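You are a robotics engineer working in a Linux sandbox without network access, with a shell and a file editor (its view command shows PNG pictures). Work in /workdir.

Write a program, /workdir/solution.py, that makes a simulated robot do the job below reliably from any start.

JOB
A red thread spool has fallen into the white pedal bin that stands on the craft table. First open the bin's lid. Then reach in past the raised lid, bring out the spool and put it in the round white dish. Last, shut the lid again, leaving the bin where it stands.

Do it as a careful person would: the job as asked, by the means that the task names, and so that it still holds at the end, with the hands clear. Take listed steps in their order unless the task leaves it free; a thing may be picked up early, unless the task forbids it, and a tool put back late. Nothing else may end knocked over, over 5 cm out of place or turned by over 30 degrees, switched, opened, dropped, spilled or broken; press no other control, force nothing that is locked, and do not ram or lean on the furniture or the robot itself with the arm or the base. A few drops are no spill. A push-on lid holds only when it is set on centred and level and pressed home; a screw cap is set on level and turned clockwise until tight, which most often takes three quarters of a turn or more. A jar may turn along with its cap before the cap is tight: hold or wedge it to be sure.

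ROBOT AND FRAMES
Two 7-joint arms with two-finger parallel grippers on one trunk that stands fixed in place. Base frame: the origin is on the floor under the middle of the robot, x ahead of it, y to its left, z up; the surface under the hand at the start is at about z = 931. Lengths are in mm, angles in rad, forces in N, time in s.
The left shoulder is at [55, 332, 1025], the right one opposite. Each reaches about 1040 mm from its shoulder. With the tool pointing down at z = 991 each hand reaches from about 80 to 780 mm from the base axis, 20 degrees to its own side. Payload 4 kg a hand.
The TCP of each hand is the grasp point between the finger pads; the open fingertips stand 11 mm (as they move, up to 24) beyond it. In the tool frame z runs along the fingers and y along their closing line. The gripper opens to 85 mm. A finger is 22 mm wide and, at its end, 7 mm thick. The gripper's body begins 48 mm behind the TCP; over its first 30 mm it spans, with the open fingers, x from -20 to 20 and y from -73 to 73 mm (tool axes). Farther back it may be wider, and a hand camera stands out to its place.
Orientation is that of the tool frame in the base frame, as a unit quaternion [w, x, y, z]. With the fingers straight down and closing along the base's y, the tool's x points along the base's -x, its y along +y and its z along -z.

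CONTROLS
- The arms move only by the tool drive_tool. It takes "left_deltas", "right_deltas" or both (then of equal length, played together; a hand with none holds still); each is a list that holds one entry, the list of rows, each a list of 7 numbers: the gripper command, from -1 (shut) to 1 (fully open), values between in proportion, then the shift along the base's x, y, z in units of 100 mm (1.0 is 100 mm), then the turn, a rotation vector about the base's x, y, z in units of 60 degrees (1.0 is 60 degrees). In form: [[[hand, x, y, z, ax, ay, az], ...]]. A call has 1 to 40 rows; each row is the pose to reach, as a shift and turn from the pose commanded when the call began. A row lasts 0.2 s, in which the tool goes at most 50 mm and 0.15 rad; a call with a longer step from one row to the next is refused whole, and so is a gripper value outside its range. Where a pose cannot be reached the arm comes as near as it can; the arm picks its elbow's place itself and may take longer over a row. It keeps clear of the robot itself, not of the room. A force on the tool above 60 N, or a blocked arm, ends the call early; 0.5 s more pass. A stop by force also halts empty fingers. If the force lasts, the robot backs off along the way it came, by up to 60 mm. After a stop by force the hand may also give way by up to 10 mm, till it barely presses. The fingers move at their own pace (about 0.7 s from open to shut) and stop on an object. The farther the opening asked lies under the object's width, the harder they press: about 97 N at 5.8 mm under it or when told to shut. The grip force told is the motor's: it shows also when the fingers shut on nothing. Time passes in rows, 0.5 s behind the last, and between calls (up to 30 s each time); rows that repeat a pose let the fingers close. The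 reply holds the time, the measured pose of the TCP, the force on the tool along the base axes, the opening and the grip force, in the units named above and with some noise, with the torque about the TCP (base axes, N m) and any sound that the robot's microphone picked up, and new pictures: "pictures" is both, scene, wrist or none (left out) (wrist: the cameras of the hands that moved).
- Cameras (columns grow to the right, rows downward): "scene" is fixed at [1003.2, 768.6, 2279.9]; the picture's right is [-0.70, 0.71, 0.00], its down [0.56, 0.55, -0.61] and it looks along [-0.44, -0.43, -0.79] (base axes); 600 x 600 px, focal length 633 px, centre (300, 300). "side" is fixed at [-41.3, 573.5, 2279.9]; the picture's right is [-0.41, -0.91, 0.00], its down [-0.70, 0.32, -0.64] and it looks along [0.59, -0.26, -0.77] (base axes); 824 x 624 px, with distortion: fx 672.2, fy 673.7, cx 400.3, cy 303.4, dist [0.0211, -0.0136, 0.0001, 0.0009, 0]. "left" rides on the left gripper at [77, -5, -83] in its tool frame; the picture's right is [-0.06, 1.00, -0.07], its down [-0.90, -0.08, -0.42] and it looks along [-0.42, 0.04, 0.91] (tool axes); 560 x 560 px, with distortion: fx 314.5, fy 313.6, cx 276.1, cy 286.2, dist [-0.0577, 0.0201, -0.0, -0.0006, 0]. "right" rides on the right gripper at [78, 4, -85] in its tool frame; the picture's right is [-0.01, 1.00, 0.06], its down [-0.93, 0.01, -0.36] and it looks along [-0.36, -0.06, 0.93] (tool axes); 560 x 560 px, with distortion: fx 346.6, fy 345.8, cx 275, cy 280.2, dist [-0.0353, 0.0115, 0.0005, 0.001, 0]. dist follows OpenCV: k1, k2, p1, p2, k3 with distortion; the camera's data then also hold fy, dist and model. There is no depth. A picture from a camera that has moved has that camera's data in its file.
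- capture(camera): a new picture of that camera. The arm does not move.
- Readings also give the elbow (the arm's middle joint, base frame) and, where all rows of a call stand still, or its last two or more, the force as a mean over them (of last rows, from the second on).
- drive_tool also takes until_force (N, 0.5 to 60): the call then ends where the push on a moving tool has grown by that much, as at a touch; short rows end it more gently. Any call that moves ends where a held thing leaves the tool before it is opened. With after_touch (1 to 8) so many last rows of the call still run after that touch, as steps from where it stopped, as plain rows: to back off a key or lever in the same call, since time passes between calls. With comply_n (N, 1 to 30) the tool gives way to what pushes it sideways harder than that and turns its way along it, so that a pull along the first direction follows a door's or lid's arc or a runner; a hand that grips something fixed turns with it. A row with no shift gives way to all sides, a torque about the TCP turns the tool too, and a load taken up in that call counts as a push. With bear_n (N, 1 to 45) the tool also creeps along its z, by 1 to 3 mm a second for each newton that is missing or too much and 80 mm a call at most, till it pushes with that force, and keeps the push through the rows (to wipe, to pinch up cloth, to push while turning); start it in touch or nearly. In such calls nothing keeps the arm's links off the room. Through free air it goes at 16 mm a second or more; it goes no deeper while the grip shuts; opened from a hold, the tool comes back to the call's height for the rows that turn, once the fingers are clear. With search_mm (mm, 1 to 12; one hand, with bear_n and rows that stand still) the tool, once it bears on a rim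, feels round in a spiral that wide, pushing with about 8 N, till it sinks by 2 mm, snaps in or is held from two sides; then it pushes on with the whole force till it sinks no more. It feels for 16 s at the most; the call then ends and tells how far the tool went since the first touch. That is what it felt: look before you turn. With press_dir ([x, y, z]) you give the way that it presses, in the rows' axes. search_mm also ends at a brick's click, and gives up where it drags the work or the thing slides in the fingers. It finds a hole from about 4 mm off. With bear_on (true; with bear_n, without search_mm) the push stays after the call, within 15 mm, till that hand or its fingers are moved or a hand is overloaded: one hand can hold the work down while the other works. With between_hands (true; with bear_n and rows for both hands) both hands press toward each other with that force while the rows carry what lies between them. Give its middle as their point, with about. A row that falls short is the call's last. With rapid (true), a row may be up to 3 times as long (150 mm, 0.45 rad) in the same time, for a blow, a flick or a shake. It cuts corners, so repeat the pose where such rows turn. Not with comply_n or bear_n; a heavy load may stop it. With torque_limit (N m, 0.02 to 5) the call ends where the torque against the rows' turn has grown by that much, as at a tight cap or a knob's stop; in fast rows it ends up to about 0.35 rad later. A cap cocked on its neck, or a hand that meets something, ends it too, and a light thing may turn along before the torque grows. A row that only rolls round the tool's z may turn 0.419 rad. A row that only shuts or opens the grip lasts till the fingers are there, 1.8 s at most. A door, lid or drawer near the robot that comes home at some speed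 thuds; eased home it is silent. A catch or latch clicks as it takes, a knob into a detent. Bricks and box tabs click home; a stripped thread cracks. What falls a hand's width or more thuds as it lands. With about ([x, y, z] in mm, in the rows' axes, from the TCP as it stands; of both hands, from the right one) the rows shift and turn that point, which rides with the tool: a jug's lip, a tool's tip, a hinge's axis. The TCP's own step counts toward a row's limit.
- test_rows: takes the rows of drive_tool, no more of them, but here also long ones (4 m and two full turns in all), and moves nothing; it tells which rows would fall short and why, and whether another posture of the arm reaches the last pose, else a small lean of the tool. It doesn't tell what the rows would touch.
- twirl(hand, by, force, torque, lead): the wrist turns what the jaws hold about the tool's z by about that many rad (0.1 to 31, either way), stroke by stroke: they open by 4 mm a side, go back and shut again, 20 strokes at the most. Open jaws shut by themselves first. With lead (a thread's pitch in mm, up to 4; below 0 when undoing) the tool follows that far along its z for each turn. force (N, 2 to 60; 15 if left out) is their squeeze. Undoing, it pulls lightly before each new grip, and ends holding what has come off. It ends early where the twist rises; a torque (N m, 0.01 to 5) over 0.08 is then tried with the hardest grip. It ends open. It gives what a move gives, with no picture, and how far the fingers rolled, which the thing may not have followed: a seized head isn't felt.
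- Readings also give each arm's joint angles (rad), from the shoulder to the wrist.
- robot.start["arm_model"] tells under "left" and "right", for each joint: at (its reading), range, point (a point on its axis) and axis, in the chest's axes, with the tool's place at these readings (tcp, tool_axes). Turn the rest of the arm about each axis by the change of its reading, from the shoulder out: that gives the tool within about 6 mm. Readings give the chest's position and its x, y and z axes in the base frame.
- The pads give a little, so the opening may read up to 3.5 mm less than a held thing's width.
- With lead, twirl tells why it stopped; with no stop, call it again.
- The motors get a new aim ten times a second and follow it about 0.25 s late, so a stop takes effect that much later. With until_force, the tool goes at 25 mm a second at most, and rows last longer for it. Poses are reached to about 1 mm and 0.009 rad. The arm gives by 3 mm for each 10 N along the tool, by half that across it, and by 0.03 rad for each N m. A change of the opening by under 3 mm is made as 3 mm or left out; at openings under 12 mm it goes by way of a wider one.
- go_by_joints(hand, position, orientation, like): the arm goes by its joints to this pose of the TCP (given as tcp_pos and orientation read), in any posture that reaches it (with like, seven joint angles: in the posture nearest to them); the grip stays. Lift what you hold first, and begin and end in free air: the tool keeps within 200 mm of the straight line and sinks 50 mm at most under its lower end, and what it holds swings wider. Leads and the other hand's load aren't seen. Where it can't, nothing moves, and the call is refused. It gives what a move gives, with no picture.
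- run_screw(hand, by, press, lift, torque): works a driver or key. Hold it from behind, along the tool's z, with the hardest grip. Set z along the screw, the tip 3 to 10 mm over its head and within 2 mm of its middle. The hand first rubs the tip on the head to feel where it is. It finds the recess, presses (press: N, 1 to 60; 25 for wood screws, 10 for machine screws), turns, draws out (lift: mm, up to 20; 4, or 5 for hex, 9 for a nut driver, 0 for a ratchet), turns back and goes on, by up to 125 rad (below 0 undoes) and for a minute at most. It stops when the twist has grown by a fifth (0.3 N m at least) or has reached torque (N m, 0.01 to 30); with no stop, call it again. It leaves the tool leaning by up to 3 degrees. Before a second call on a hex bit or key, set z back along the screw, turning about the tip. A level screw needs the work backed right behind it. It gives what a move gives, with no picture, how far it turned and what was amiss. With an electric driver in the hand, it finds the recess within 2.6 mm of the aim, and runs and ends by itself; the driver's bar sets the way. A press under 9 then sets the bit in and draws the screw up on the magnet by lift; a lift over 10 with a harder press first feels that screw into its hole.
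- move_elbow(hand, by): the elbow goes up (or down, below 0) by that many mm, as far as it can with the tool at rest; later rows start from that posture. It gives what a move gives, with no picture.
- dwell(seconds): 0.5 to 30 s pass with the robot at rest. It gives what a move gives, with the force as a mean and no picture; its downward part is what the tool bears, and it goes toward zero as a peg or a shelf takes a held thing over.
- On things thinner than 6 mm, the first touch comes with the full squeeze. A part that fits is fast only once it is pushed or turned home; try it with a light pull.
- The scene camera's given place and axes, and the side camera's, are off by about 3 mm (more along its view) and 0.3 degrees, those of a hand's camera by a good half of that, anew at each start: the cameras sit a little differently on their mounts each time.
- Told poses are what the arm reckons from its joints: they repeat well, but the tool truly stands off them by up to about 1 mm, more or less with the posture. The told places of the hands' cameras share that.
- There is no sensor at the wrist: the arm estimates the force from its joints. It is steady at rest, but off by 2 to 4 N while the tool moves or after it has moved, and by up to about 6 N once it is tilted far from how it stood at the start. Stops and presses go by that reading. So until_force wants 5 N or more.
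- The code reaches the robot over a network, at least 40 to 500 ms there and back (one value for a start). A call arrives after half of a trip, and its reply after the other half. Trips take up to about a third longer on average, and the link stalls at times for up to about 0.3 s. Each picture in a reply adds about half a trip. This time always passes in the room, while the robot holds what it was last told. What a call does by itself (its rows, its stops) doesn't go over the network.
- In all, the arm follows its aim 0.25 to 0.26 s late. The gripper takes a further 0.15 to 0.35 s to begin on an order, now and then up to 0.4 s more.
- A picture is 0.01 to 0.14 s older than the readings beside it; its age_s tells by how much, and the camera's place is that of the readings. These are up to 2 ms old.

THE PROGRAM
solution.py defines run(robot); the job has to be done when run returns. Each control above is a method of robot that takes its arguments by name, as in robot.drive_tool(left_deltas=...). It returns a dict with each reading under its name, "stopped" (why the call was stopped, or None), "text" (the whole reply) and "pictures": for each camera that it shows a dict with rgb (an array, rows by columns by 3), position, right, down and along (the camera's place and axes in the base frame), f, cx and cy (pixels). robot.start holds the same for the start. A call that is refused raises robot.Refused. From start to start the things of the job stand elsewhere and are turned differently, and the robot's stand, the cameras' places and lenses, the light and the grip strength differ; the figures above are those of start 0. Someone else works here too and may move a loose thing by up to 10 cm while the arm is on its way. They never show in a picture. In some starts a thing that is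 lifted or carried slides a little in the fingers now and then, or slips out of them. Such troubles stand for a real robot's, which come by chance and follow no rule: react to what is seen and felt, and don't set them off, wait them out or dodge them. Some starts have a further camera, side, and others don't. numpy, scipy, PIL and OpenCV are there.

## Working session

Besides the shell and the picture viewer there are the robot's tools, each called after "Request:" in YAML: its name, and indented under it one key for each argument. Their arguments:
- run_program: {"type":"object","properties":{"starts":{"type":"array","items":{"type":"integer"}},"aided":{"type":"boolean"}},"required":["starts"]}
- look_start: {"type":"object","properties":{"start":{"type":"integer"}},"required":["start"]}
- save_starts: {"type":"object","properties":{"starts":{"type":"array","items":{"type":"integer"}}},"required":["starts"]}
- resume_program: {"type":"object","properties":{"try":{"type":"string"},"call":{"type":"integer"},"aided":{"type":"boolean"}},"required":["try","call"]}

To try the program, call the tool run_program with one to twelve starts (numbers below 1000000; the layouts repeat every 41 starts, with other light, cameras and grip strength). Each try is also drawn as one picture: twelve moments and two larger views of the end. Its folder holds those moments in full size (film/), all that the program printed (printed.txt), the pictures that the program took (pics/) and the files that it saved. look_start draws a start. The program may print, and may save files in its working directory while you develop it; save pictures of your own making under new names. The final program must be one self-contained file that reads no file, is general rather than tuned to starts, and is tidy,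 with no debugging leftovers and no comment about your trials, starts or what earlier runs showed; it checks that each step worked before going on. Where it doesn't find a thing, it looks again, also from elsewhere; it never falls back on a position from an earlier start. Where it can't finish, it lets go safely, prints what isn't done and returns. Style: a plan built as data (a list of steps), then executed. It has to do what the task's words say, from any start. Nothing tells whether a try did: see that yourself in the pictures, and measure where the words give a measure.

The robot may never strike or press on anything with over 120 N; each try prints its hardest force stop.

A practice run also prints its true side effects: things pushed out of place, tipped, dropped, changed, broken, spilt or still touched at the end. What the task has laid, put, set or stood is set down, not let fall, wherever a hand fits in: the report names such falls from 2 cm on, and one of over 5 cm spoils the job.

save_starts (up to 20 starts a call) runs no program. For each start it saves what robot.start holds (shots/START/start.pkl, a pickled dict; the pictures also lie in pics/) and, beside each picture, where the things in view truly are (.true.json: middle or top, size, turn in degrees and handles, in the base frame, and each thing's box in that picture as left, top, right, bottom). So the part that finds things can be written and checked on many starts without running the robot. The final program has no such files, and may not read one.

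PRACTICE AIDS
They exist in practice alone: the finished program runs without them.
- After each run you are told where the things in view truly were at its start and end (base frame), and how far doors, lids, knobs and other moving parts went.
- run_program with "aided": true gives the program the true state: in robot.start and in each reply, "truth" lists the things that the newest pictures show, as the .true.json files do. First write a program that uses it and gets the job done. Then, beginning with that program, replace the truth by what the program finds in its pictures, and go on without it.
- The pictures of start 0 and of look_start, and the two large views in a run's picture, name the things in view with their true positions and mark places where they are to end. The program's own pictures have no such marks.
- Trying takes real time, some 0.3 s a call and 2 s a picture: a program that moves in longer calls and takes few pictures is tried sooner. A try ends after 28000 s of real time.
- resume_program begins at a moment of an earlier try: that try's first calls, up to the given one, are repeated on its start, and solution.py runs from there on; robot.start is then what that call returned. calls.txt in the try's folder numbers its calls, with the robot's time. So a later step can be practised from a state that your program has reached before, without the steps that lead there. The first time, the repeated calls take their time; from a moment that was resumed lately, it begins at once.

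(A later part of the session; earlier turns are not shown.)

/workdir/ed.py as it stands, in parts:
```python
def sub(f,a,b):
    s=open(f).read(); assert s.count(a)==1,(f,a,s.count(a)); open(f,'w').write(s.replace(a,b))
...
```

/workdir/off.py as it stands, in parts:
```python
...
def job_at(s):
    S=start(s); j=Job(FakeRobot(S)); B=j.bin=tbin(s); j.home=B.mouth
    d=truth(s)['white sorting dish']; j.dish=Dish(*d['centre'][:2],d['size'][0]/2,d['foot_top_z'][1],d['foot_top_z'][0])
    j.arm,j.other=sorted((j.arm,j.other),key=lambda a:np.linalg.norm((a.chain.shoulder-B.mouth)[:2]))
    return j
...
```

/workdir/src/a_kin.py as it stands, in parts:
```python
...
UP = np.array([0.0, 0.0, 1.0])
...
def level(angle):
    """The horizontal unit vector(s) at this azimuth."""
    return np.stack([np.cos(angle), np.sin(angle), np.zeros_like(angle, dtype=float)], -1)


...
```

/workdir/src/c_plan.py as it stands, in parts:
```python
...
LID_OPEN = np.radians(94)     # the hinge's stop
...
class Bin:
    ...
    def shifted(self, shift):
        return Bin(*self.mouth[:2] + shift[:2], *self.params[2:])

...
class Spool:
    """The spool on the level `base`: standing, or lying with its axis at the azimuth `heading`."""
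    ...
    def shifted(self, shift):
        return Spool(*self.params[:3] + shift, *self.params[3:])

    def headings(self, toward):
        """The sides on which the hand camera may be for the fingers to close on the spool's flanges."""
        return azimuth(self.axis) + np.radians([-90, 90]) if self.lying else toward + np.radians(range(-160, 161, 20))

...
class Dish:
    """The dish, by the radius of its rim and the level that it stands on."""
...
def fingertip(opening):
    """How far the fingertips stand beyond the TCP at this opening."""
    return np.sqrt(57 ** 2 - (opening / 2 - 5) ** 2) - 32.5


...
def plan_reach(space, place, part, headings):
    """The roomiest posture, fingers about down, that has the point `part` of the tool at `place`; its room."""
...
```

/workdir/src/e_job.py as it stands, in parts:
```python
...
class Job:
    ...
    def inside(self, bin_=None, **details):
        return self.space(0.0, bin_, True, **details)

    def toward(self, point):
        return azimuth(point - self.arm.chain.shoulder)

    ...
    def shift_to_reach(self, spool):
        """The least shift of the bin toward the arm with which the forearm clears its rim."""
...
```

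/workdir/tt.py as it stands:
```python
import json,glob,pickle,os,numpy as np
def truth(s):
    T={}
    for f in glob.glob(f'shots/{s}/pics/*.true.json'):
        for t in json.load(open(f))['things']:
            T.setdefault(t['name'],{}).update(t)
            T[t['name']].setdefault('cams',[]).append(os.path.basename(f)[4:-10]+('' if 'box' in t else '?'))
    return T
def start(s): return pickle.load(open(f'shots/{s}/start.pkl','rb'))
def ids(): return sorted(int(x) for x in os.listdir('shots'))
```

```bash
cd /workdir && cat src/c_see.py; cat exp/common.py exp/spy.py; cat off.py data.py ed.py
```

```text
# ---------------------------------------------------------------- finding things

WORKPLACE = (550, 1050)   # how far things are looked for along x and y, from the middle of the arms' reach


def find_mount(view, pos, rot, opening):
    """How far a hand camera is from its told place, in its own axes, by where it shows the fingers; or None."""
    y, z = 0.49 * opening + 0.4, fingertip(opening)
    corners = np.array([(9.5, y + 7, z), (9.5, y, z), (-9.5, y, z), (-9.5, y, z - 32)])
    edges = [pos + (np.linspace(a, b, 10)[2:-2] * [1, side, 1])[::side] @ rot.T
             for side in (-1, 1) for a, b in zip(corners, corners[1:])]

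    def outline(mount, eye):
        return [(edge - mount @ view.axes, True) for edge in edges]

    mount = fit([view], outline, np.zeros(3), [10, 10, 10], (14, 7, 3, 2))
    clear = np.nan_to_num(view.trace(outline(mount, view.eye), 2)[2]).reshape(len(edges), -1)
    return mount if clear.mean(1).min() > 0.3 else None


def bin_outline(params, eye):
    return Bin(*params[:6]).outline(eye, params[6])


def varied(params, index, values):
    """Copies of the parameters with those at `index` set to each of the values."""
    copies = np.tile(params, (len(values), 1))
    copies[:, index] = values
    return copies


def guess_bin(view, middle):
    """The shut bin as one picture shows it, at the distance where it has a bin's usual size; and its support."""
    guesses = []
    for centre, radius in view.circles(middle, WORKPLACE, 3.5, np.geomspace(80, 190, 36), 5):
        x, y, z = view.eye + (centre - view.eye) * 125 / radius
        params = np.array([x, y, 125, z - 350, z - 9, azimuth(-centre), 0])
        params = best_of([view], bin_outline, varied(params, 3, z - np.arange(280, 420, 8)), 8)
        guesses.append(fit([view], bin_outline, params, [15, 15, 0, 25, 25, 0, 0], (10, 5, 2)))
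    best = best_of([view], bin_outline, guesses, 3)
    return Bin(*best[:6]), support([view], bin_outline, best, 3)


def survey_bin(views, guess):
    """The shut bin's size and place, from a guess that fits the first of the views; and its support."""
    origin = np.array([*views[0].eye[:2], 0, *views[0].eye[[2, 2]]])
    params = np.append(guess.params, 0)
    sizes = origin + np.outer(np.arange(95, 160, 0.7) / guess.radius, params[:5] - origin)
    params = best_of(views[1:], bin_outline, varied(params, slice(5), sizes), 8)
    params = fit(views, bin_outline, params, [10, 10, 4, 0, 10, 0, 0], (10, 4))
    params = best_of(views, bin_outline, varied(params, 3, params[4] - params[2] * np.arange(2.1, 3.4, 0.04)), 5)
    params = best_of(views, bin_outline, varied(params, 5, np.radians(range(-180, 180, 3))), 5)
    params = fit(views, bin_outline, params, [10, 10, 4, 10, 10, 0.1, 0])
    return Bin(*params[:6]), support(views, bin_outline, params, 5)


def shows_dark_mouth(view, bin_):
    around, out = grid(np.radians(range(0, 360, 30)), (0.2, 0.45, 0.7))
    mouth = bin_.mouth + bin_.radius * out[:, None] * level(around)
    around, down = grid(azimuth(view.eye - bin_.mouth) + np.linspace(-0.8, 0.8, 7), np.linspace(0.1, 0.7, 5))
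    side = bin_.axis_at(bin_.top - down * bin_.height) + 0.97 * bin_.radius * level(around)
    mouth, side = (view.colours(part).mean(-1)[view.shows(part)] for part in (mouth, side))
    return min(len(mouth), len(side)) > 5 and np.median(mouth) < 0.4 * np.median(side)


def track_bin(views, known, lid, lids, shift):
    """The bin, up to `shift` mm from where it was, and its lid's angle, about one of `lids`; and their support."""
    params = np.append(known.params, lid)
    for extent, step in ((shift, 16), (8, 8)):
        offsets = np.column_stack(grid(*[np.arange(-extent, extent + 1, step)] * 2))
        params = best_of(views, bin_outline, varied(params, slice(2), params[:2] + offsets), 7)
        params = best_of(views, bin_outline, varied(params, 6, lids), 6)
        params = best_of(views, bin_outline, varied(params, 5, params[5] + np.radians(range(-15, 16, 3))), 6)
    params = fit(views, bin_outline, params, [10, 10, 0, 0, 0, 0.1, 0.05])
    return Bin(*params[:6]), np.clip(params[6], 0, LID_OPEN), support(views, bin_outline, params, 5)


def floor_outline(params, eye):
    bin_ = Bin(*params)
    return [(bin_.axis_at(bin_.floor + 4) + 0.911 * bin_.radius * level(np.radians(range(360, 0, -6))), True)]


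def track_floor(view, known):
    """The bin as a picture of its floor places it, or None."""
    radii = known.radius * np.linspace(0.86, 0.96, 8)
    (centre, _), = view.circles(known.axis_at(known.floor), [1.6 * known.radius] * 2, 1.5, radii, 1)
    params = fit([view], floor_outline, np.r_[centre[:2], known.params[2:]], [10, 10, 0, 10, 0, 0], (10, 5, 3))
    return Bin(*params) if support([view], floor_outline, params, 3) > 0.12 else None


def spool_outline(params, eye):
    return Spool(*params).outline(eye)


def redness(rgb):
    return (rgb[..., 0] - rgb[..., 1]) / (rgb[..., 0] + rgb[..., 1] + 6)


def red_spots(view, middle, extent, least=0.15):
    """Small spots at the height of `middle`, within `extent` of it, that are redder than their surroundings; the reddest first."""
    places = patch(middle, extent, 2.0)
    red = redness(cv2.GaussianBlur(view.colours(places), (0, 0), 2.0))
    score, spots = (red - ndimage.grey_opening(red, 25)) * view.frames(places) * (red > 0.25), []
    while score.max() > least and len(spots) < 12:
        spots.append(places[np.unravel_index(score.argmax(), score.shape)])
        score[np.linalg.norm(places - spots[-1], axis=-1) < 40] = 0
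    return spots


def new_red_spots(view, before, middle):
    old = red_spots(before, middle, WORKPLACE, 0.1)
    return [spot for spot in red_spots(view, middle, WORKPLACE) if all(np.linalg.norm(spot - o) > 40 for o in old)][:3]


def spool_merit(view, spool, reach):
    """How well a picture bears out this spool, by its edges and by its red thread between pale flanges."""
    thread, flanges = (redness(view.colours(part).mean(0)) for part in spool.surfaces(view.eye))
    return support([view], spool_outline, spool.params, reach) + 1.5 * (thread - flanges)


def spool_at(view, spot, base, radius):
    """The standing or lying spool that best explains a red spot."""
    poses = [(0, False)] + [(heading, True) for heading in np.radians(range(0, 180, 15))]
    guesses = [Spool(x, y, base, radius, *pose) for pose in poses for x, y in zip(*grid(*spot[:2, None] + np.arange(-8, 9, 4)))]
    return max(guesses, key=lambda spool: spool_merit(view, spool, 4))


def likeliest_spool(view, guesses, least):
    """The best of the spools near these guesses, if it has that much merit."""
    spools = [Spool(*fit([view], spool_outline, guess.params, [5, 5, 0, 1, 0.2 * guess.lying, 0], (8, 4, 2)))
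              for guess in guesses]
    best = max(spools, key=lambda spool: spool_merit(view, spool, 2), default=None)
    return best if best and spool_merit(view, best, 2) > least else None


def find_spool_in_bin(view, bin_):
    extent, usual = [bin_.bore] * 2, 0.11 * bin_.radius
    tops = view.circles(bin_.axis_at(bin_.floor + 3 * usual), extent, 0.7, usual * np.linspace(0.8, 1.2, 10), 2)
    spots = red_spots(view, bin_.axis_at(bin_.floor + usual), extent)[:1]
    return likeliest_spool(view, [Spool(*centre[:2], bin_.floor, radius) for centre, radius in tops]
                           + [spool_at(view, spot, bin_.floor, usual) for spot in spots], 0.75)


def find_spool_near(view, middle, radius):
    """The spool of this radius on the level that lies by as much below `middle`."""
    spots = red_spots(view, middle, (130, 130))[:2]
    return likeliest_spool(view, [spool_at(view, spot, middle[2] - radius, radius) for spot in spots], 1.0)


def dish_outline(params, eye):
    return Dish(*params).outline(eye)


def track_dish(view, guess):
    """The dish close to this guess, round and of one pale hue; or None."""
    params = fit([view], dish_outline, np.append(guess.foot, guess.radius), [6, 6, 0, 3], (12, 6, 3))
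    dish = Dish(*params)
    around, out = grid(np.radians(range(0, 360, 10)), (0.4, 0.65, 0.9))
    places = dish.rim + dish.radius * out[:, None] * level(around)
    colours = view.colours(places)[view.shows(places)] + 5
    if len(colours) < 5 or support([view], dish_outline, params, 4) < 0.7:
        return None
    hues = colours / colours.sum(-1, keepdims=True)
    hue = np.median(hues, 0)
    return dish if np.ptp(hue) < 0.25 and np.percentile(np.abs(hues - hue).sum(-1), 70) < 0.06 else None


def find_dish(view, middle, extent):
    """The dish that stands on the level of `middle`, within `extent` of it; or None."""
    rims = view.circles(middle + 34 * UP, extent, 2.0, np.arange(42, 73, 2.0), 4)
    return next(filter(None, (track_dish(view, Dish(*centre - 34 * UP, radius)) for centre, radius in rims)), None)


def shows_spool_in(view, dish):
    places = patch(dish.floor + 16 * UP, [dish.radius] * 2, 2.0)
    red = redness(view.colours(places))[np.linalg.norm((places - dish.floor)[..., :2], axis=-1) < 0.75 * dish.radius]
    return np.mean(red > np.median(red) + 0.2) > 0.02

# ---- aided helpers
import pickle, json
class Spy:
    """wraps robot: keeps truth, prints calls"""
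    def __init__(s, robot, verbose=True):
        s.r=robot; s.start=robot.start; s.Refused=robot.Refused; s.T={}; s.verbose=verbose; s.note(robot.start); s.n=0; s.log=[]; s.shots=[]; s.tag=''
    def note(s,o):
        t=o.get('truth') or []
        if isinstance(t,dict): t=t.get('things',t)
        for x in t: s.T[x['name']]=x
        return o
    def save(s):
        open('log.txt','w').write('\n'.join(s.log)); pickle.dump(s.shots,open('shots.pkl','wb'))
    def __getattr__(s,name):
        f=getattr(s.r,name)
        def g(**k):
            try: o=s.note(f(**k))
            except s.Refused as e:
                s.log.append(f"{name} REFUSED {str(e)[:80]} {np.round(k.get('like',0),2)}"); raise
            s.n+=1
            h=k.get('hand') or ('left' if 'left_deltas' in k else 'right' if 'right_deltas' in k else None)
            if name=='capture':
                s.shots.append((s.tag,k['camera'],json.loads(json.dumps(s.T)),{x:o[x] for x in o if x not in('pictures','truth','text')})); s.log.append(f'{s.n} capture {k["camera"]} {s.tag}')
            if h:
                rows=k.get(h+'_deltas'); hd=[l for l in o['text'].split('\n') if 'heard' in l] or ''
                s.log.append(' '.join(map(str,(s.n,name[:5],h[0],len(rows[0]) if rows else '', 't',o['time'],np.round(o[h+'_tcp_pos']),'F',o[h+'_ft_force'],'w',o[h+'_width'],'q',np.round(o[h+'_joint angles'],2),o['stopped'] or '',hd))))
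                if s.verbose: print(s.log[-1])
            return o
        return g
def true_bin(T):
    l=T['pedal bin lid']; pv=np.array(l['pivot']); ax=np.array(l['axis']); h=np.array(l['handles'][0]); fa=azimuth(h-pv)
    if 'pedal bin' in T:
        b=T['pedal bin']; return Bin(*b['centre'][:2],b['size'][0]/2,*b['foot_top_z'],azimuth(np.array(b['centre'])-pv) if l['now']>20 else fa)
    R=np.linalg.norm((h-pv)[:2])/2.095; c=pv+R*level(fa)
    return Bin(c[0],c[1],R,T['white sorting dish']['foot_top_z'][0]-1.5,pv[2]-4,fa)
np.set_printoptions(suppress=True,precision=2,linewidth=170)

_run=run
def run(robot):
    import sys,traceback
    spy=Spy(robot,False)
    type(spy).tag=property(lambda s:'/'.join(f.name for f in traceback.extract_stack() if f.name not in('g','<lambda>','look','overview','run','attempt','<module>','main','_run_module_as_main','_run_code'))[-70:])
    try: _run(spy)
    finally: spy.save()
import os
os.environ['OMP_NUM_THREADS']=os.environ['OPENBLAS_NUM_THREADS']='1'
import glob,time,json
for _f in sorted(glob.glob('src/*.py')): exec(compile(open(_f).read(),_f,'exec'))
from tt import truth,start,ids
np.set_printoptions(suppress=True,precision=2,linewidth=170)
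def tbin(s):
    T=truth(s); l=T['pedal bin lid']; pv=np.array(l['pivot']); h=np.array(l['handles'][0]); fa=azimuth(h-pv)
    if 'pedal bin' in T:
        b=T['pedal bin']; return Bin(*b['centre'][:2],b['size'][0]/2,*b['foot_top_z'],fa)
    R=np.linalg.norm((h-pv)[:2])/2.095; c=pv+R*level(fa)
    return Bin(c[0],c[1],R,T['white sorting dish']['foot_top_z'][0]-1.5,pv[2]-4,fa)
def chains(S): return {h:Chain(S['arm_model'][h],np.array(S['chest position'])) for h in HANDS}
def load(f):
    d=json.load(open(f+'.json')); d['rgb']=cv2.imread(f+'.png')[:,:,::-1]; return d
class FakeRobot:
    def __init__(s,S): s.start=S
def job_at(s):
    S=start(s); j=Job(FakeRobot(S)); B=j.bin=tbin(s); j.home=B.mouth
    d=truth(s)['white sorting dish']; j.dish=Dish(*d['centre'][:2],d['size'][0]/2,d['foot_top_z'][1],d['foot_top_z'][0])
    j.arm,j.other=sorted((j.arm,j.other),key=lambda a:np.linalg.norm((a.chain.shoulder-B.mouth)[:2]))
    return j
class Kin:
    """kinematic stand-in for the robot"""
    class Refused(Exception): pass
    def __init__(s,S): s.start=S; s.C=chains(S); s.q={h:np.array(S[h+'_joint angles']) for h in HANDS}; s.w={h:85. for h in HANDS}; s.n=0; s.hold=0
    def reply(s):
        o={'stopped':None}; s.n+=1
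        for h in HANDS:
            p,r=s.C[h].pose(s.q[h]); x,y,z,w=Rotation.from_matrix(r).as_quat()
            o.update({h+'_tcp_pos':p,h+'_orientation':[w,x,y,z],h+'_joint angles':s.q[h],h+'_width':s.w[h]+(7 if s.w[h]<26 else 0),h+'_ft_force':[0,0,0]})
        return o
    def go_by_joints(s,hand,like,**k): s.q[hand]=np.array(like); return s.reply()
    def move_elbow(s,hand,by): s.q[hand]=s.C[hand].solve(*s.C[hand].pose(s.q[hand])); return s.reply()
    def drive_tool(s,**k):
        h='left' if 'left_deltas' in k else 'right'; rows=np.array(k[h+'_deltas'][0]); p,r=s.C[h].pose(s.q[h])
        s.q[h]=s.C[h].follow(s.q[h],p+100*rows[:,1:4],Rotation.from_rotvec(rows[:,4:]*np.radians(60)).as_matrix()@r)[-1]; s.w[h]=(rows[-1,0]+1)*42.5
        return s.reply()
from off import *
import pickle,re
def shots(*pats):
    out=[]
    for pat in pats:
      for r in sorted(glob.glob(f'runs/{pat}')):
        if not os.path.exists(r+'/shots.pkl'): continue
        sh=pickle.load(open(r+'/shots.pkl','rb')); fs=[f[:-4] for f in sorted(glob.glob(r+'/pics/*.png')) if '/000_' not in f]
        s=int(r.split('start')[1])
        S=start(0); cur={h+k:S[h+k] for h in HANDS for k in ('_width','_joint angles')}; rds=[]
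        for l in open(r+'/log.txt'):
            g=re.match(r'\d+ \S+ ([lr]) .* w (\S+) q \[(.*?)\]',l)
            if g: h='left' if g[1]=='l' else 'right'; cur[h+'_width']=float(g[2]); cur[h+'_joint angles']=[float(x) for x in g[3].split()]
            if re.match(r'\d+ capture',l): rds.append(dict(cur))
        for (tag,cam,T,_),f,rd in zip(sh,fs,rds): out.append(dict(run=r[5:],s=s,tag=tag,cam=cam,T=T,rd=rd,file=f))
    return out
def view(sh): return View(load(sh['file']))
def sbin(sh):
    """true bin at a shot, and lid angle"""
    B=tbin(sh['s']%41); l=sh['T']['pedal bin lid']
    f=np.cross(unit(l['axis']),UP); f=f*np.sign(f@level(B.facing))
    p0=np.array(truth(sh['s']%41)['pedal bin lid']['pivot'])
    if np.linalg.norm(p0-l['pivot'])>1.5:
        c=np.array(l['pivot'])+B.radius*f; B=Bin(c[0],c[1],B.radius,B.foot,B.top,azimuth(f))
    return B,np.radians(l['now'])
def tile(ims,n,out='/tmp/m.png'):
    ims=[np.clip(i,0,255).astype(np.uint8) for i in ims]
    while len(ims)%n: ims.append(ims[0]*0)
    cv2.imwrite(out,np.vstack([np.hstack(ims[i:i+n]) for i in range(0,len(ims),n)])[:,:,::-1])
def crop(v,centre,half,size,pts=(),label='',gain=1):
    k=size/(2*half); M=np.array([[k,0,size/2-k*centre[0]],[0,k,size/2-k*centre[1]]])
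    im=np.clip(cv2.warpAffine(v.rgb*gain,M,(size,size),flags=cv2.INTER_CUBIC),0,255).astype(np.uint8)
    for P,col in zip(pts,[(0,255,0),(255,0,255),(0,255,255),(255,255,0),(255,0,0),(0,0,255)]*4):
        for u in np.reshape(P,(-1,2)):
            if np.all(np.abs(u)<5000): cv2.circle(im,tuple(int(x) for x in np.round((M@[*u,1])*8)),8,col,-1,cv2.LINE_AA,3)
    cv2.putText(im,label,(3,14),0,0.45,(255,255,0),1); return im
def sub(f,a,b):
    s=open(f).read(); assert s.count(a)==1,(f,a,s.count(a)); open(f,'w').write(s.replace(a,b))
def between(f,a,b,new):
    s=open(f).read(); i=s.index(a); j=s.index(b,i) if b else len(s); open(f,'w').write(s[:i]+new+s[j:])
K,C,P,S,A,J,R=('src/%s.py'%n for n in 'a_kin b_cam c_plan c_see d_arm e_job f_run'.split())
```

```bash
cd /workdir && ls runs/027_start19 && grep -n "left the tool" runs/027_start*/log.txt | cut -c1-300; wc -l runs/027_start*/log.txt
```

```text
calls.txt
film
film.png
log.txt
pics
printed.txt
shots.pkl
solution.py
runs/027_start19/log.txt:50:50 go_by l  t 157.3 [ 449.   26. 1363.] F [-2.2, -1.4, 0.7] w 21.3 q [ 0.02  0.17 -0.02  1.29 -1.19  1.55  1.39] stopped (left hand): the held thing left the tool; the commanded pose is now the measured one ['heard: thud, thud']
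runs/027_start26/log.txt:49:49 go_by l  t 147.6 [ 695.  376. 1390.] F [-0.7, 0.0, -1.2] w 21.2 q [-0.11  0.36 -0.05  0.61  0.02  1.34 -0.01] stopped (left hand): the held thing left the tool; the commanded pose is now the measured one ['heard: thud']
  111 runs/027_start0/log.txt
   68 runs/027_start10/log.txt
   70 runs/027_start18/log.txt
  269 runs/027_start19/log.txt
   88 runs/027_start21/log.txt
   98 runs/027_start22/log.txt
  114 runs/027_start26/log.txt
  108 runs/027_start4/log.txt
  926 total
```

```bash
cd /workdir && sed -n 34,56p runs/027_start19/log.txt | cut -c1-210; echo; sed -n 34,80p runs/027_start26/log.txt | cut -c1-210; cat runs/027_start26/printed.txt
```

```text
34 drive l 10 t 107.6 [ 632.  282. 1062.] F [-1.2, -0.8, -0.5] w 51.3 q [ 0.08  0.59 -0.01  0.99  0.    1.48 -0.  ]  
35 capture left fetch_spool/fetch_from_bin/grasp
36 drive l 1 t 109.7 [ 632.  282. 1062.] F [-1.4, -0.9, -0.6] w 48.3 q [ 0.08  0.59 -0.01  0.99  0.    1.48 -0.  ]  
37 drive l 10 t 115.7 [ 624.  282. 1174.] F [-1.0, -0.1, 1.1] w 48.3 q [ 0.08  0.62 -0.    0.58  0.    1.85 -0.  ]  
38 capture left fetch_spool/fetch_from_bin/look_inside
39 drive l 1 t 118.4 [ 623.  282. 1173.] F [-0.6, -0.2, 0.6] w 52.4 q [ 0.08  0.62 -0.    0.58  0.    1.85 -0.  ]  
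40 drive l 11 t 124.4 [ 574.  319. 1072.] F [-0.3, -0.7, 0.0] w 52.4 q [ 0.07  0.64 -0.08  0.9   0.18  1.78  0.6 ]  
41 capture left fetch_spool/fetch_from_bin/grasp
42 drive l 2 t 126.2 [ 573.  319. 1062.] F [-0.4, -0.5, 1.2] w 52.4 q [ 0.07  0.64 -0.08  0.93  0.18  1.74  0.59]  
43 drive l 9 t 128.8 [ 574.  319. 1028.] F [-0.6, -1.0, 2.1] w 52.4 q [ 0.06  0.64 -0.08  1.03  0.18  1.64  0.58]  
44 drive l 1 t 130.2 [ 574.  319. 1028.] F [-0.7, -1.1, 2.6] w 30.5 q [ 0.06  0.64 -0.08  1.03  0.18  1.64  0.58]  
45 drive l 8 t 132.7 [ 574.  318. 1072.] F [-0.6, 0.1, 0.2] w 30.5 q [ 0.07  0.64 -0.08  0.9   0.18  1.78  0.6 ]  
46 drive l 11 t 139.6 [ 625.  281. 1172.] F [-0.2, 0.2, 0.7] w 30.5 q [ 0.08  0.63 -0.    0.57 -0.    1.86  0.  ]  
47 drive l 19 t 149.6 [ 554.  288. 1387.] F [-0.5, 0.3, 1.4] w 30.5 q [ 0.08  0.34 -0.    0.38 -0.    1.92  0.  ]  
48 drive r 1 t 151.1 [ 420. -228. 1365.] F [0.3, 1.1, 4.5] w 52.4 q [-0.57  0.07  0.06  1.78 -1.5   1.89  1.86]  
49 go_by l  t 153.4 [ 522.  168. 1381.] F [-2.9, -1.2, -0.5] w 30.5 q [ 0.07  0.27 -0.02  0.59 -0.41  1.81  0.39]  
50 go_by l  t 157.3 [ 449.   26. 1363.] F [-2.2, -1.4, 0.7] w 21.3 q [ 0.02  0.17 -0.02  1.29 -1.19  1.55  1.39] stopped (left hand): the held thing left the tool; the commanded pose is now the measured one ['h
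51 capture scene measure_bin
52 capture right measure_bin
53 capture left measure_bin
54 capture scene fetch_spool/fetch_from_table/search
55 go_by l  t 163.2 [ 422.  308. 1256.] F [-2.8, 0.9, 2.0] w 21.3 q [-0.52 -0.02  0.19  1.65 -0.96  1.7   1.78]  
56 go_by l  t 167.7 [ 203.  411. 1106.] F [0.0, 1.2, 0.0] w 21.3 q [-1.87 -0.24  0.08  2.22 -0.57  1.8   2.34]  

34 drive l 5 t 106.2 [ 379.  522. 1131.] F [-0.8, 0.0, 0.3] w 85.3 q [-0.64  0.09 -0.16  1.5   0.06  1.49  1.07]  
35 drive l 1 t 107.7 [ 379.  522. 1130.] F [-0.8, 0.0, 0.4] w 48.3 q [-0.64  0.09 -0.16  1.5   0.06  1.49  1.07]  
36 drive l 1 t 108.5 [ 379.  522. 1130.] F [-0.8, 0.0, 0.3] w 48.3 q [-0.64  0.09 -0.16  1.5   0.06  1.49  1.07]  
37 drive l 14 t 113.9 [ 411.  503. 1230.] F [-0.1, 0.9, -0.6] w 48.3 q [-0.5   0.2  -0.06  1.04  0.02  1.87 -0.01]  
38 capture left fetch_spool/fetch_from_bin/look_inside
39 drive l 1 t 115.8 [ 411.  503. 1230.] F [-0.7, 0.8, -0.6] w 52.5 q [-0.5   0.2  -0.06  1.04  0.02  1.87 -0.02]  
40 drive l 8 t 120.6 [ 419.  503. 1143.] F [0.2, 0.3, 0.3] w 52.5 q [-0.49  0.23 -0.06  1.28  0.02  1.66 -0.01]  
41 capture left fetch_spool/fetch_from_bin/grasp
42 drive l 2 t 121.8 [ 418.  503. 1133.] F [0.0, 0.1, 0.2] w 52.5 q [-0.49  0.23 -0.06  1.32  0.02  1.63 -0.01]  
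43 drive l 9 t 124.2 [ 419.  503. 1098.] F [0.5, 0.1, -0.1] w 52.5 q [-0.49  0.23 -0.06  1.42  0.02  1.52 -0.01]  
44 drive l 1 t 125.7 [ 419.  503. 1098.] F [0.2, 1.3, 0.3] w 31.5 q [-0.5   0.23 -0.06  1.43  0.01  1.52 -0.01]  
45 drive l 8 t 127.9 [ 418.  503. 1143.] F [0.2, 0.4, -1.1] w 31.5 q [-0.49  0.22 -0.05  1.29  0.01  1.66 -0.01]  
46 drive l 9 t 133.3 [ 407.  498. 1232.] F [-1.2, 0.5, -0.9] w 31.5 q [-0.48  0.19 -0.04  1.04  0.01  1.88 -0.  ]  
47 drive l 21 t 143.6 [ 390.  489. 1467.] F [-2.3, 1.5, -1.5] w 31.5 q [-0.48 -0.1  -0.02  0.77 -0.    1.7   0.  ]  
48 go_by l  t 146.0 [ 571.  450. 1453.] F [-2.9, 0.5, -1.8] w 31.5 q [-0.25  0.14 -0.01  0.68 -0.01  1.46  0.  ]  
49 go_by l  t 147.6 [ 695.  376. 1390.] F [-0.7, 0.0, -1.2] w 21.2 q [-0.11  0.36 -0.05  0.61  0.02  1.34 -0.01] stopped (left hand): the held thing left the tool; the commanded pose is now the measured one ['h
50 capture scene measure_bin
51 capture right measure_bin
52 capture left measure_bin
53 capture scene fetch_spool/fetch_from_table/search
54 go_by l  t 155.2 [ 893.  252. 1201.] F [-3.8, 2.2, -1.1] w 21.2 q [ 0.27  0.67  0.02  1.05  1.11  0.53 -1.72]  
55 capture left fetch_spool/fetch_from_table/look_at
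56 go_by l  t 162.2 [ 399.  179. 1462.] F [-0.2, 0.4, -2.3] w 21.2 q [ 0.18 -0.1  -0.06  0.8  -0.2   1.69  0.1 ]  
57 capture left fetch_spool/fetch_from_table/search/look_at
58 go_by l  t 168.4 [ 639.  318. 1163.] F [-3.6, 2.3, 0.7] w 21.2 q [ 0.43  0.37  0.02  1.38  0.87  1.21 -1.56]  
59 capture left fetch_spool/fetch_from_table/look_at
60 drive l 1 t 170.3 [ 639.  318. 1163.] F [-3.6, 2.3, 0.7] w 68.9 q [ 0.43  0.37  0.02  1.38  0.87  1.21 -1.56]  
61 go_by l  t 178.8 [ 712.  424. 1085.] F [-1.3, 0.8, 1.2] w 68.9 q [ 0.07  0.76 -0.01  0.71  0.48  1.52  1.06]  
62 capture left fetch_spool/fetch_from_table/grasp
63 drive l 2 t 180.1 [ 710.  422. 1076.] F [-1.5, 1.9, 1.8] w 68.9 q [ 0.06  0.75 -0.01  0.76  0.47  1.49  1.05]  
64 drive l 9 t 182.5 [ 710.  423. 1041.] F [-1.8, 1.0, 1.2] w 68.9 q [ 0.06  0.75 -0.01  0.87  0.48  1.39  1.  ]  
65 drive l 1 t 183.9 [ 710.  422. 1041.] F [-1.3, 1.7, 2.3] w 53.5 q [ 0.06  0.75 -0.01  0.87  0.48  1.39  1.  ]  
66 drive l 8 t 186.1 [ 710.  422. 1085.] F [-1.3, 1.8, 0.9] w 53.5 q [ 0.06  0.75 -0.01  0.73  0.47  1.52  1.07]  
67 go_by l  t 189.9 [ 865.  197. 1125.] F [-1.8, 0.7, -1.9] w 53.5 q [ 0.2   0.78 -0.01  0.69  0.13  0.94  0.27]  
68 go_by l  t 191.6 [ 896.  156. 1108.] F [-2.6, 1.1, -2.3] w 53.5 q [ 0.19  0.83 -0.02  0.73  0.01  0.74 -0.  ]  
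69 capture left put_spool
70 drive l 12 t 194.8 [ 914.  151. 1055.] F [-2.3, 0.5, -0.8] w 53.5 q [ 0.2   0.9  -0.01  0.75  0.02  0.65 -0.  ]  
71 drive l 15 t 198.3 [ 914.  151. 1044.] F [-2.0, 0.7, -1.1] w 53.5 q [ 0.2   0.9  -0.01  0.79  0.02  0.61 -0.01] stopped in row 14 (left hand): the force on the tool changed by as much as was asked; the comma
72 drive l 1 t 199.5 [ 914.  151. 1044.] F [-2.1, 0.7, -2.6] w 67.2 q [ 0.2   0.91 -0.02  0.77  0.02  0.63 -0.  ]  
73 drive l 11 t 202.3 [ 896.  156. 1117.] F [-1.9, 0.5, -3.5] w 67.2 q [ 0.19  0.83 -0.02  0.68  0.01  0.79  0.  ]  
74 go_by l  t 204.3 [ 770.  179. 1213.] F [-1.2, 1.1, -2.7] w 67.2 q [ 0.14  0.44 -0.02  1.11 -0.16  0.74  0.15]  
75 capture left put_spool/check_dish/look_at
76 drive l 1 t 205.8 [ 770.  179. 1213.] F [-1.8, 0.7, -1.8] w 48.3 q [ 0.14  0.44 -0.02  1.11 -0.16  0.74  0.15]  
77 go_by l  t 209.5 [ 453.  519. 1467.] F [-1.7, 1.0, -0.7] w 48.3 q [-0.29 -0.01  0.16  0.76  0.    1.57  0.  ]  
78 drive l 22 t 220.5 [ 409.  497. 1230.] F [0.0, -0.1, 0.8] w 48.3 q [-0.32  0.19  0.17  1.06 -0.03  1.87  0.04]  
79 capture left restore_bin/look_inside
80 drive l 20 t 225.7 [ 449.  516. 1146.] F [-1.7, 0.9, 0.7] w 48.3 q [-0.46  0.14  0.01  1.41 -0.04  1.4   1.56]  
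put the spool in the dish: stopped (left hand): the held thing left the tool; the commanded pose is now the measured one
The job is done.
```

```bash
cd /workdir; sed -n 22,90p runs/027_start21/log.txt | cut -c1-170; cat runs/027_start21/printed.txt
```

```text
22 drive l 21 t 62.6 [ 540.  598. 1648.] F [-0.5, -2.6, 1.7] w 45.2 q [0.18 0.44 0.36 0.39 1.26 1.33 0.75]  
23 drive l 5 t 64.3 [ 546.  624. 1648.] F [-0.3, -1.6, 0.6] w 45.2 q [0.11 0.44 0.35 0.39 1.23 1.28 0.76]  
24 drive l 7 t 66.4 [ 534.  575. 1644.] F [-0.1, 0.0, 1.2] w 45.2 q [0.28 0.39 0.39 0.5  1.33 1.35 0.69]  
25 capture scene open_lid/swing_lid/measure_bin
26 capture right open_lid/swing_lid/measure_bin
27 drive l 1 t 68.7 [ 534.  575. 1643.] F [0.4, -0.8, 2.4] w 48.4 q [0.28 0.38 0.39 0.53 1.34 1.34 0.67]  
28 go_by l  t 71.9 [ 538.  570. 1514.] F [1.3, 0.0, 2.4] w 48.4 q [0.06 0.26 0.18 0.52 0.73 1.53 0.39]  
29 go_by l  t 74.8 [ 491.  501. 1448.] F [1.2, 0.0, 1.9] w 48.4 q [-0.3   0.14  0.11  0.56 -0.04  1.73  0.01]  
30 drive l 22 t 86.0 [ 510.  508. 1199.] F [1.5, 0.2, 2.1] w 48.4 q [-0.38  0.42  0.    0.82 -0.    1.85  0.  ]  
31 capture left fetch_spool/fetch_from_bin/look_inside
32 drive l 14 t 96.3 [ 473.  524. 1103.] F [0.7, 0.2, 0.8] w 48.4 q [-0.56  0.32 -0.18  1.3   0.07  1.48  1.06]  
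33 drive l 1 t 97.8 [ 473.  525. 1103.] F [0.4, 0.3, 0.7] w 85.0 q [-0.56  0.32 -0.18  1.3   0.07  1.48  1.06]  
34 drive l 37 t 105.8 [ 338.  472. 1104.] F [8.2, 2.4, 1.9] w 84.2 q [-0.62 -0.03 -0.15  1.7   0.    1.43  1.14]  
35 drive l 5 t 107.5 [ 353.  478. 1103.] F [-0.9, -1.0, 1.7] w 85.0 q [-0.61  0.01 -0.15  1.67  0.01  1.42  1.13]  
36 drive l 1 t 109.0 [ 353.  478. 1103.] F [-1.0, -1.0, 1.7] w 48.4 q [-0.61  0.   -0.15  1.67  0.01  1.42  1.13]  
37 drive l 1 t 109.8 [ 353.  478. 1103.] F [-1.0, -1.0, 1.8] w 48.4 q [-0.61  0.   -0.15  1.67  0.01  1.42  1.13]  
38 drive l 14 t 115.0 [ 388.  460. 1196.] F [2.6, 0.3, -2.2] w 48.4 q [-0.51  0.08 -0.14  1.3   0.01  1.73 -0.  ]  
39 capture left fetch_spool/fetch_from_bin/look_inside
40 capture scene measure_bin
41 capture right measure_bin
42 drive l 1 t 118.0 [ 387.  460. 1195.] F [2.6, 0.3, -2.1] w 48.4 q [-0.51  0.08 -0.14  1.3   0.01  1.73 -0.  ]  
43 drive l 1 t 119.4 [ 382.  459. 1194.] F [2.5, -0.6, 0.6] w 48.4 q [-0.52  0.07 -0.14  1.31  0.01  1.72 -0.  ]  
44 capture left fetch_spool/fetch_from_bin/look_inside
45 capture scene measure_bin
46 capture right measure_bin
47 drive l 1 t 122.3 [ 382.  459. 1194.] F [2.7, -0.7, 0.5] w 48.4 q [-0.52  0.07 -0.14  1.31  0.01  1.72 -0.  ]  
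48 drive l 1 t 123.6 [ 382.  458. 1197.] F [1.6, -0.9, -1.2] w 48.4 q [-0.51  0.07 -0.14  1.31  0.01  1.73 -0.01]  
49 capture left fetch_spool/fetch_from_bin/look_inside
50 capture scene measure_bin
51 capture right measure_bin
52 drive l 1 t 126.6 [ 382.  458. 1197.] F [1.6, -0.9, -1.1] w 48.4 q [-0.51  0.07 -0.14  1.31  0.01  1.73 -0.01]  
53 drive l 1 t 127.9 [ 381.  459. 1196.] F [1.5, -0.7, -0.5] w 48.4 q [-0.52  0.07 -0.14  1.31  0.01  1.73 -0.  ]  
54 capture left fetch_spool/fetch_from_bin/look_inside
55 capture scene measure_bin
56 capture right measure_bin
57 drive l 23 t 141.9 [ 391.  462. 1447.] F [0.9, 0.0, 0.9] w 48.4 q [-0.57 -0.27 -0.08  1.08 -0.1   1.45  0.07]  
58 drive l 1 t 142.8 [ 391.  462. 1447.] F [1.0, -0.1, 0.7] w 48.4 q [-0.57 -0.26 -0.08  1.08 -0.1   1.45  0.07]  
59 go_by l  t 144.6 [ 391.  462. 1447.] F [1.7, -1.8, 1.5] w 48.4 q [-0.38 -0.26  0.    1.08 -0.    1.45  0.  ]  
60 drive l 22 t 155.7 [ 382.  459. 1196.] F [2.0, -0.8, 2.8] w 48.4 q [-0.37  0.07  0.02  1.31 -0.01  1.73  0.01]  
61 capture left restore_bin/look_inside
62 drive l 27 t 162.3 [ 420.  511. 1121.] F [0.3, 0.2, 0.7] w 48.4 q [-0.43  0.12 -0.1   1.51  0.18  1.39  2.04]  
63 drive l 1 t 163.8 [ 420.  511. 1121.] F [0.3, 0.1, 0.7] w 85.0 q [-0.43  0.12 -0.1   1.51  0.18  1.39  2.04]  
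64 drive l 38 t 172.1 [ 560.  565. 1122.] F [-5.6, -2.7, 0.7] w 85.0 q [-0.4   0.49 -0.08  0.99  0.2   1.53  2.06]  
65 drive l 5 t 173.7 [ 545.  559. 1121.] F [2.4, -0.9, 0.8] w 85.0 q [-0.4   0.45 -0.09  1.06  0.2   1.51  2.05]  
66 drive l 1 t 175.0 [ 545.  559. 1121.] F [2.3, -1.0, 0.7] w 48.4 q [-0.4   0.45 -0.09  1.06  0.2   1.52  2.05]  
67 drive l 1 t 175.9 [ 545.  559. 1121.] F [2.4, -1.0, 0.8] w 48.4 q [-0.4   0.45 -0.09  1.06  0.2   1.52  2.05]  
68 drive l 27 t 182.6 [ 508.  506. 1196.] F [1.6, 0.1, 0.2] w 48.4 q [-0.24  0.42  0.27  0.84 -0.12  1.86  0.08]  
69 go_by l  t 184.1 [ 508.  507. 1197.] F [1.8, 0.3, -0.8] w 48.4 q [-0.37  0.42  0.03  0.84 -0.02  1.85  0.01]  
70 capture left restore_bin/look_inside
71 drive l 27 t 190.8 [ 506.  535. 1106.] F [2.1, -0.5, 1.0] w 48.4 q [-0.69  0.38 -0.39  1.22  0.14  1.47  2.04]  
72 go_by l  t 192.7 [ 505.  535. 1107.] F [1.0, -0.5, 1.7] w 48.4 q [-0.46  0.35 -0.02  1.23 -0.    1.46  2.15]  
73 drive l 1 t 193.9 [ 506.  535. 1107.] F [1.0, -0.6, 1.8] w 85.0 q [-0.46  0.35 -0.02  1.23 -0.    1.46  2.15]  
74 drive l 7 t 196.0 [ 484.  544. 1107.] F [8.2, -6.4, 1.0] w 83.9 q [-0.49  0.32 -0.02  1.28 -0.    1.45  2.2 ]  
75 drive l 5 t 197.7 [ 498.  538. 1106.] F [-0.7, 1.0, 0.2] w 85.0 q [-0.47  0.35 -0.02  1.25  0.    1.46  2.17]  
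76 drive l 1 t 199.1 [ 498.  538. 1106.] F [-0.9, 1.1, 0.3] w 48.4 q [-0.47  0.34 -0.02  1.25  0.    1.46  2.17]  
77 drive l 1 t 200.0 [ 498.  538. 1106.] F [-0.9, 1.1, 0.3] w 48.4 q [-0.47  0.34 -0.02  1.25  0.    1.46  2.17]  
78 drive l 27 t 206.6 [ 508.  507. 1196.] F [-0.1, 0.0, 0.1] w 48.4 q [-0.21  0.43  0.34  0.84 -0.15  1.87  0.1 ]  
79 go_by l  t 208.4 [ 508.  507. 1197.] F [-0.4, -0.6, -0.7] w 48.4 q [-0.36  0.42  0.04  0.83 -0.02  1.86  0.02]  
80 capture left restore_bin/look_inside
81 drive l 22 t 220.3 [ 525.  514. 1446.] F [0.4, -0.6, 0.3] w 48.4 q [-0.35  0.16  0.05  0.59 -0.01  1.62  0.  ]  
82 capture scene restore_bin/measure_bin
83 capture right restore_bin/measure_bin
84 go_by l  t 224.2 [ 336.  558. 1398.] F [3.3, -0.1, 1.9] w 48.4 q [-1.1  -0.13  0.02  1.04 -0.51  1.71  0.74]  
85 go_by l  t 227.4 [ 307.  525. 1376.] F [0.4, -1.6, 2.1] w 48.4 q [-1.72 -0.28  0.06  1.71 -1.25  1.8   1.52]  
86 capture left withdraw/look_at
87 capture scene withdraw/measure_bin
88 capture right withdraw/measure_bin
89 capture left withdraw/measure_bin
bring out the spool: the spool lies too deep for the arm
bring out the spool: the spool lies too deep for the arm
bring out the spool: the spool lies too deep for the arm
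bring out the spool: the spool lies too deep for the arm
Not done: bring out the spool; put the spool in the dish; have the bin where it stood; shut the lid; take the hands away
```

View /workdir/runs/027_start21/film.png

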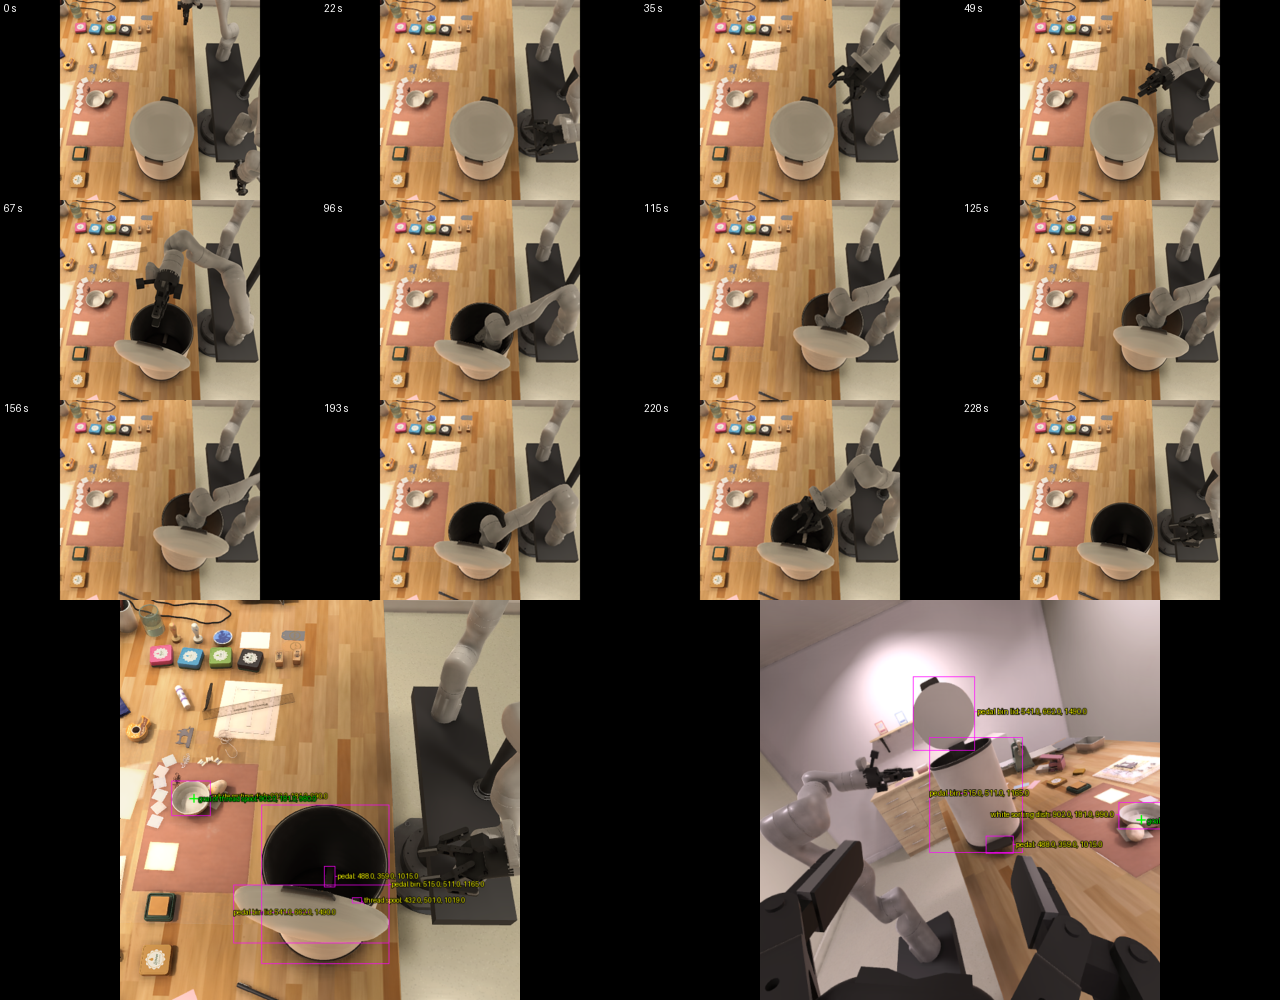

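```bash
cd /workdir && python - <<'E'
from ed import *
sub('off.py',"j.dish=Dish(*d['centre'][:2],d['size'][0]/2,d['foot_top_z'][1],d['foot_top_z'][0])","j.dish=Dish(*d['centre'][:2],d['foot_top_z'][0],d['size'][0]/2)")
E
cat > /tmp/feas.py <<'E'
import sys; sys.path.insert(0,'/workdir')
from off import *
for s in map(int,sys.argv[1:]):
    j=job_at(s); B=j.bin; j.lid=LID_OPEN
    j.other.q=np.array([0,0,0,0,0,0,0.])
    t=j.toward(B.mouth); out=[]
    for lying in (0,1):
        row=[]
        for d,a in [(0,0),(80,0),(80,90),(80,135),(80,180),(50,180)]:
            p=B.mouth+d*level(t+np.radians(a))
            sp=Spool(p[0],p[1],B.floor,0.11*B.radius,t+0.7,lying)
            try: row.append('%3d'%np.linalg.norm(j.shift_to_reach(sp)))
            except Failed: row.append('  X')
        out.append(' '.join(row))
    print('%2d R %d H %d top %d dist %d |'%(s,B.radius,B.height,B.top-j.arm.chain.shoulder[2],np.hypot(*(B.mouth-j.arm.chain.shoulder)[:2])),' | '.join(out),flush=True)
E
(python /tmp/feas.py $(seq 0 2 29) > /tmp/f0 &  python /tmp/feas.py $(seq 1 2 29) > /tmp/f1; wait); sort -n /tmp/f0 /tmp/f1
```

```text
 0 R 140 H 378 top 284 dist 513 |   0   0   0   0   0   0 |  40  60  60  60  80  60
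 1 R 137 H 352 top 174 dist 567 |   0   0   0   0   0   0 |   0   0   0   0   0   0
 2 R 126 H 342 top 191 dist 552 |   0   0   0   0   0   0 |   0   X  37   0   0   0
 3 R 125 H 340 top 112 dist 625 |   0   0   0   0   0   0 |   0   X  37   0   X   0
 4 R 125 H 355 top 294 dist 647 |  72 125 107 107 107  55 | 125   X   X   X   X 125
 5 R 118 H 299 top 55 dist 542 |   0   0   0   0   0   0 |   0   X   X   0   X   0
 6 R 118 H 333 top 119 dist 555 |   0   0   0   0   0   0 |   0   X   X   0   X   0
 7 R 123 H 345 top 191 dist 560 |   0   0   0   0   0   0 |   0   X   X   0   X   0
 8 R 122 H 350 top 183 dist 539 |   0   0   0   0   0   0 |   0   X   X   0   X   0
 9 R 115 H 298 top 61 dist 614 |   0   0   0   0   0   0 |   0   X   X   0   X   0
10 R 126 H 343 top 190 dist 547 |   0   0   0   0   0   0 |   0   X  20   0   0   0
11 R 129 H 360 top 275 dist 530 |   0   0   0   0   0   0 |   0   X  56  38  56   0
12 R 111 H 321 top 106 dist 566 |   0   0   0   0   0   0 |   0   X   X   0   X   0
13 R 130 H 362 top 334 dist 524 |  56  93  75  75  93  56 | 112   X   X   X   X   X
14 R 114 H 309 top 68 dist 638 |   0   0   0   0   0   0 |   0   X   X   0   X   0
15 R 129 H 329 top 114 dist 501 |   0   0   0   0   0   0 |   0   0   0   0   0   0
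16 R 133 H 374 top 287 dist 457 |   0   0   0   0   0   0 |   0   X  20   0  38   0
17 R 118 H 365 top 216 dist 549 |   0   0   0   0   0   0 |   0   X   X   0   X   0
18 R 124 H 348 top 178 dist 687 |   0  20   0   0   0   0 |  20   X   X  54   X  20
19 R 122 H 345 top 270 dist 575 |   0   0   0   0   0   0 |   0   X   X  37 122   0
20 R 137 H 374 top 279 dist 523 |   0   0   0   0   0   0 |  39  59  59  59  78  39
21 R 128 H 387 top 333 dist 491 | 110 128   X   X   X   X |   X   X   X   X   X   X
22 R 126 H 376 top 257 dist 652 | 108 126 126 126 126 108 | 126   X   X   X   X   X
23 R 136 H 328 top 155 dist 506 |   0   0   0   0   0   0 |   0   0   0   0   0   0
24 R 138 H 371 top 318 dist 560 |  79  98  79  98  98  79 | 138   X 138   X   X 138
25 R 125 H 303 top 49 dist 619 |   0   0   0   0   0   0 |   0   0   0   0   0   0
26 R 124 H 369 top 351 dist 526 |   X   X   X   X   X   X |   X   X   X   X   X   X
27 R 115 H 295 top 46 dist 576 |   0   0   0   0   0   0 |   0   X   X   0   X   0
28 R 113 H 325 top 80 dist 558 |   0   0   0   0   0   0 |   0   X   X   0   X   0
29 R 123 H 314 top 73 dist 504 |   0   0   0   0   0   0 |   0   X   0   0   0   0
```

```bash
cd /workdir && cat > /tmp/feas2.py <<'E'
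import sys; sys.path.insert(0,'/workdir')
from off import *
for s in (21,26):
    j=job_at(s); B=j.bin; j.lid=LID_OPEN
    j.other.q=np.array([0,0,0,0,0,0,0.])
    t=j.toward(B.mouth)
    print(s,'true spool',[ (k,v.get('size')) for k,v in truth(s).items() if 'spool' in k], 'floor',B.floor-B.foot)
    for sh in (80,110,130,160,200,240):
        Bs=B.shifted(-sh*level(t)); row=[]
        for d,a in [(0,0),(83,0),(83,90),(83,135),(83,180),(50,180)]:
            p=Bs.mouth+d*level(t+np.radians(a)); sp=Spool(p[0],p[1],B.floor,14)
            space=j.inside(Bs,opening=48)
            best=None
            for z in np.arange(70,10,-2.):
                q,room=plan_reach(space,np.r_[p[:2],B.floor+z],fingertip(28)*UP,sp.headings(t))
                if room>0: best=z
            row.append(best)
        print(sh,row,flush=True)
E
python /tmp/feas2.py
```

```text
21 true spool [] floor 27.090000000000032
80 [np.float64(42.0), np.float64(48.0), np.float64(48.0), np.float64(52.0), np.float64(54.0), np.float64(48.0)]
110 [np.float64(38.0), np.float64(42.0), np.float64(42.0), np.float64(48.0), np.float64(52.0), np.float64(44.0)]
130 [np.float64(34.0), np.float64(38.0), np.float64(40.0), np.float64(44.0), np.float64(50.0), np.float64(40.0)]
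160 [np.float64(30.0), np.float64(34.0), np.float64(34.0), np.float64(40.0), np.float64(46.0), np.float64(36.0)]
200 [np.float64(20.0), np.float64(30.0), np.float64(24.0), np.float64(38.0), np.float64(44.0), np.float64(32.0)]
240 [np.float64(14.0), np.float64(32.0), np.float64(26.0), np.float64(32.0), np.float64(42.0), np.float64(22.0)]
26 true spool [] floor 25.829999999999927
80 [np.float64(44.0), np.float64(54.0), np.float64(50.0), np.float64(52.0), np.float64(52.0), np.float64(44.0)]
110 [np.float64(40.0), np.float64(48.0), np.float64(48.0), np.float64(48.0), np.float64(48.0), np.float64(42.0)]
130 [np.float64(36.0), np.float64(44.0), np.float64(44.0), np.float64(44.0), np.float64(46.0), np.float64(40.0)]
160 [np.float64(32.0), np.float64(40.0), np.float64(40.0), np.float64(42.0), np.float64(44.0), np.float64(38.0)]
200 [np.float64(28.0), np.float64(36.0), np.float64(36.0), np.float64(40.0), np.float64(42.0), np.float64(36.0)]
240 [np.float64(26.0), np.float64(36.0), np.float64(32.0), np.float64(38.0), np.float64(42.0), np.float64(34.0)]
```

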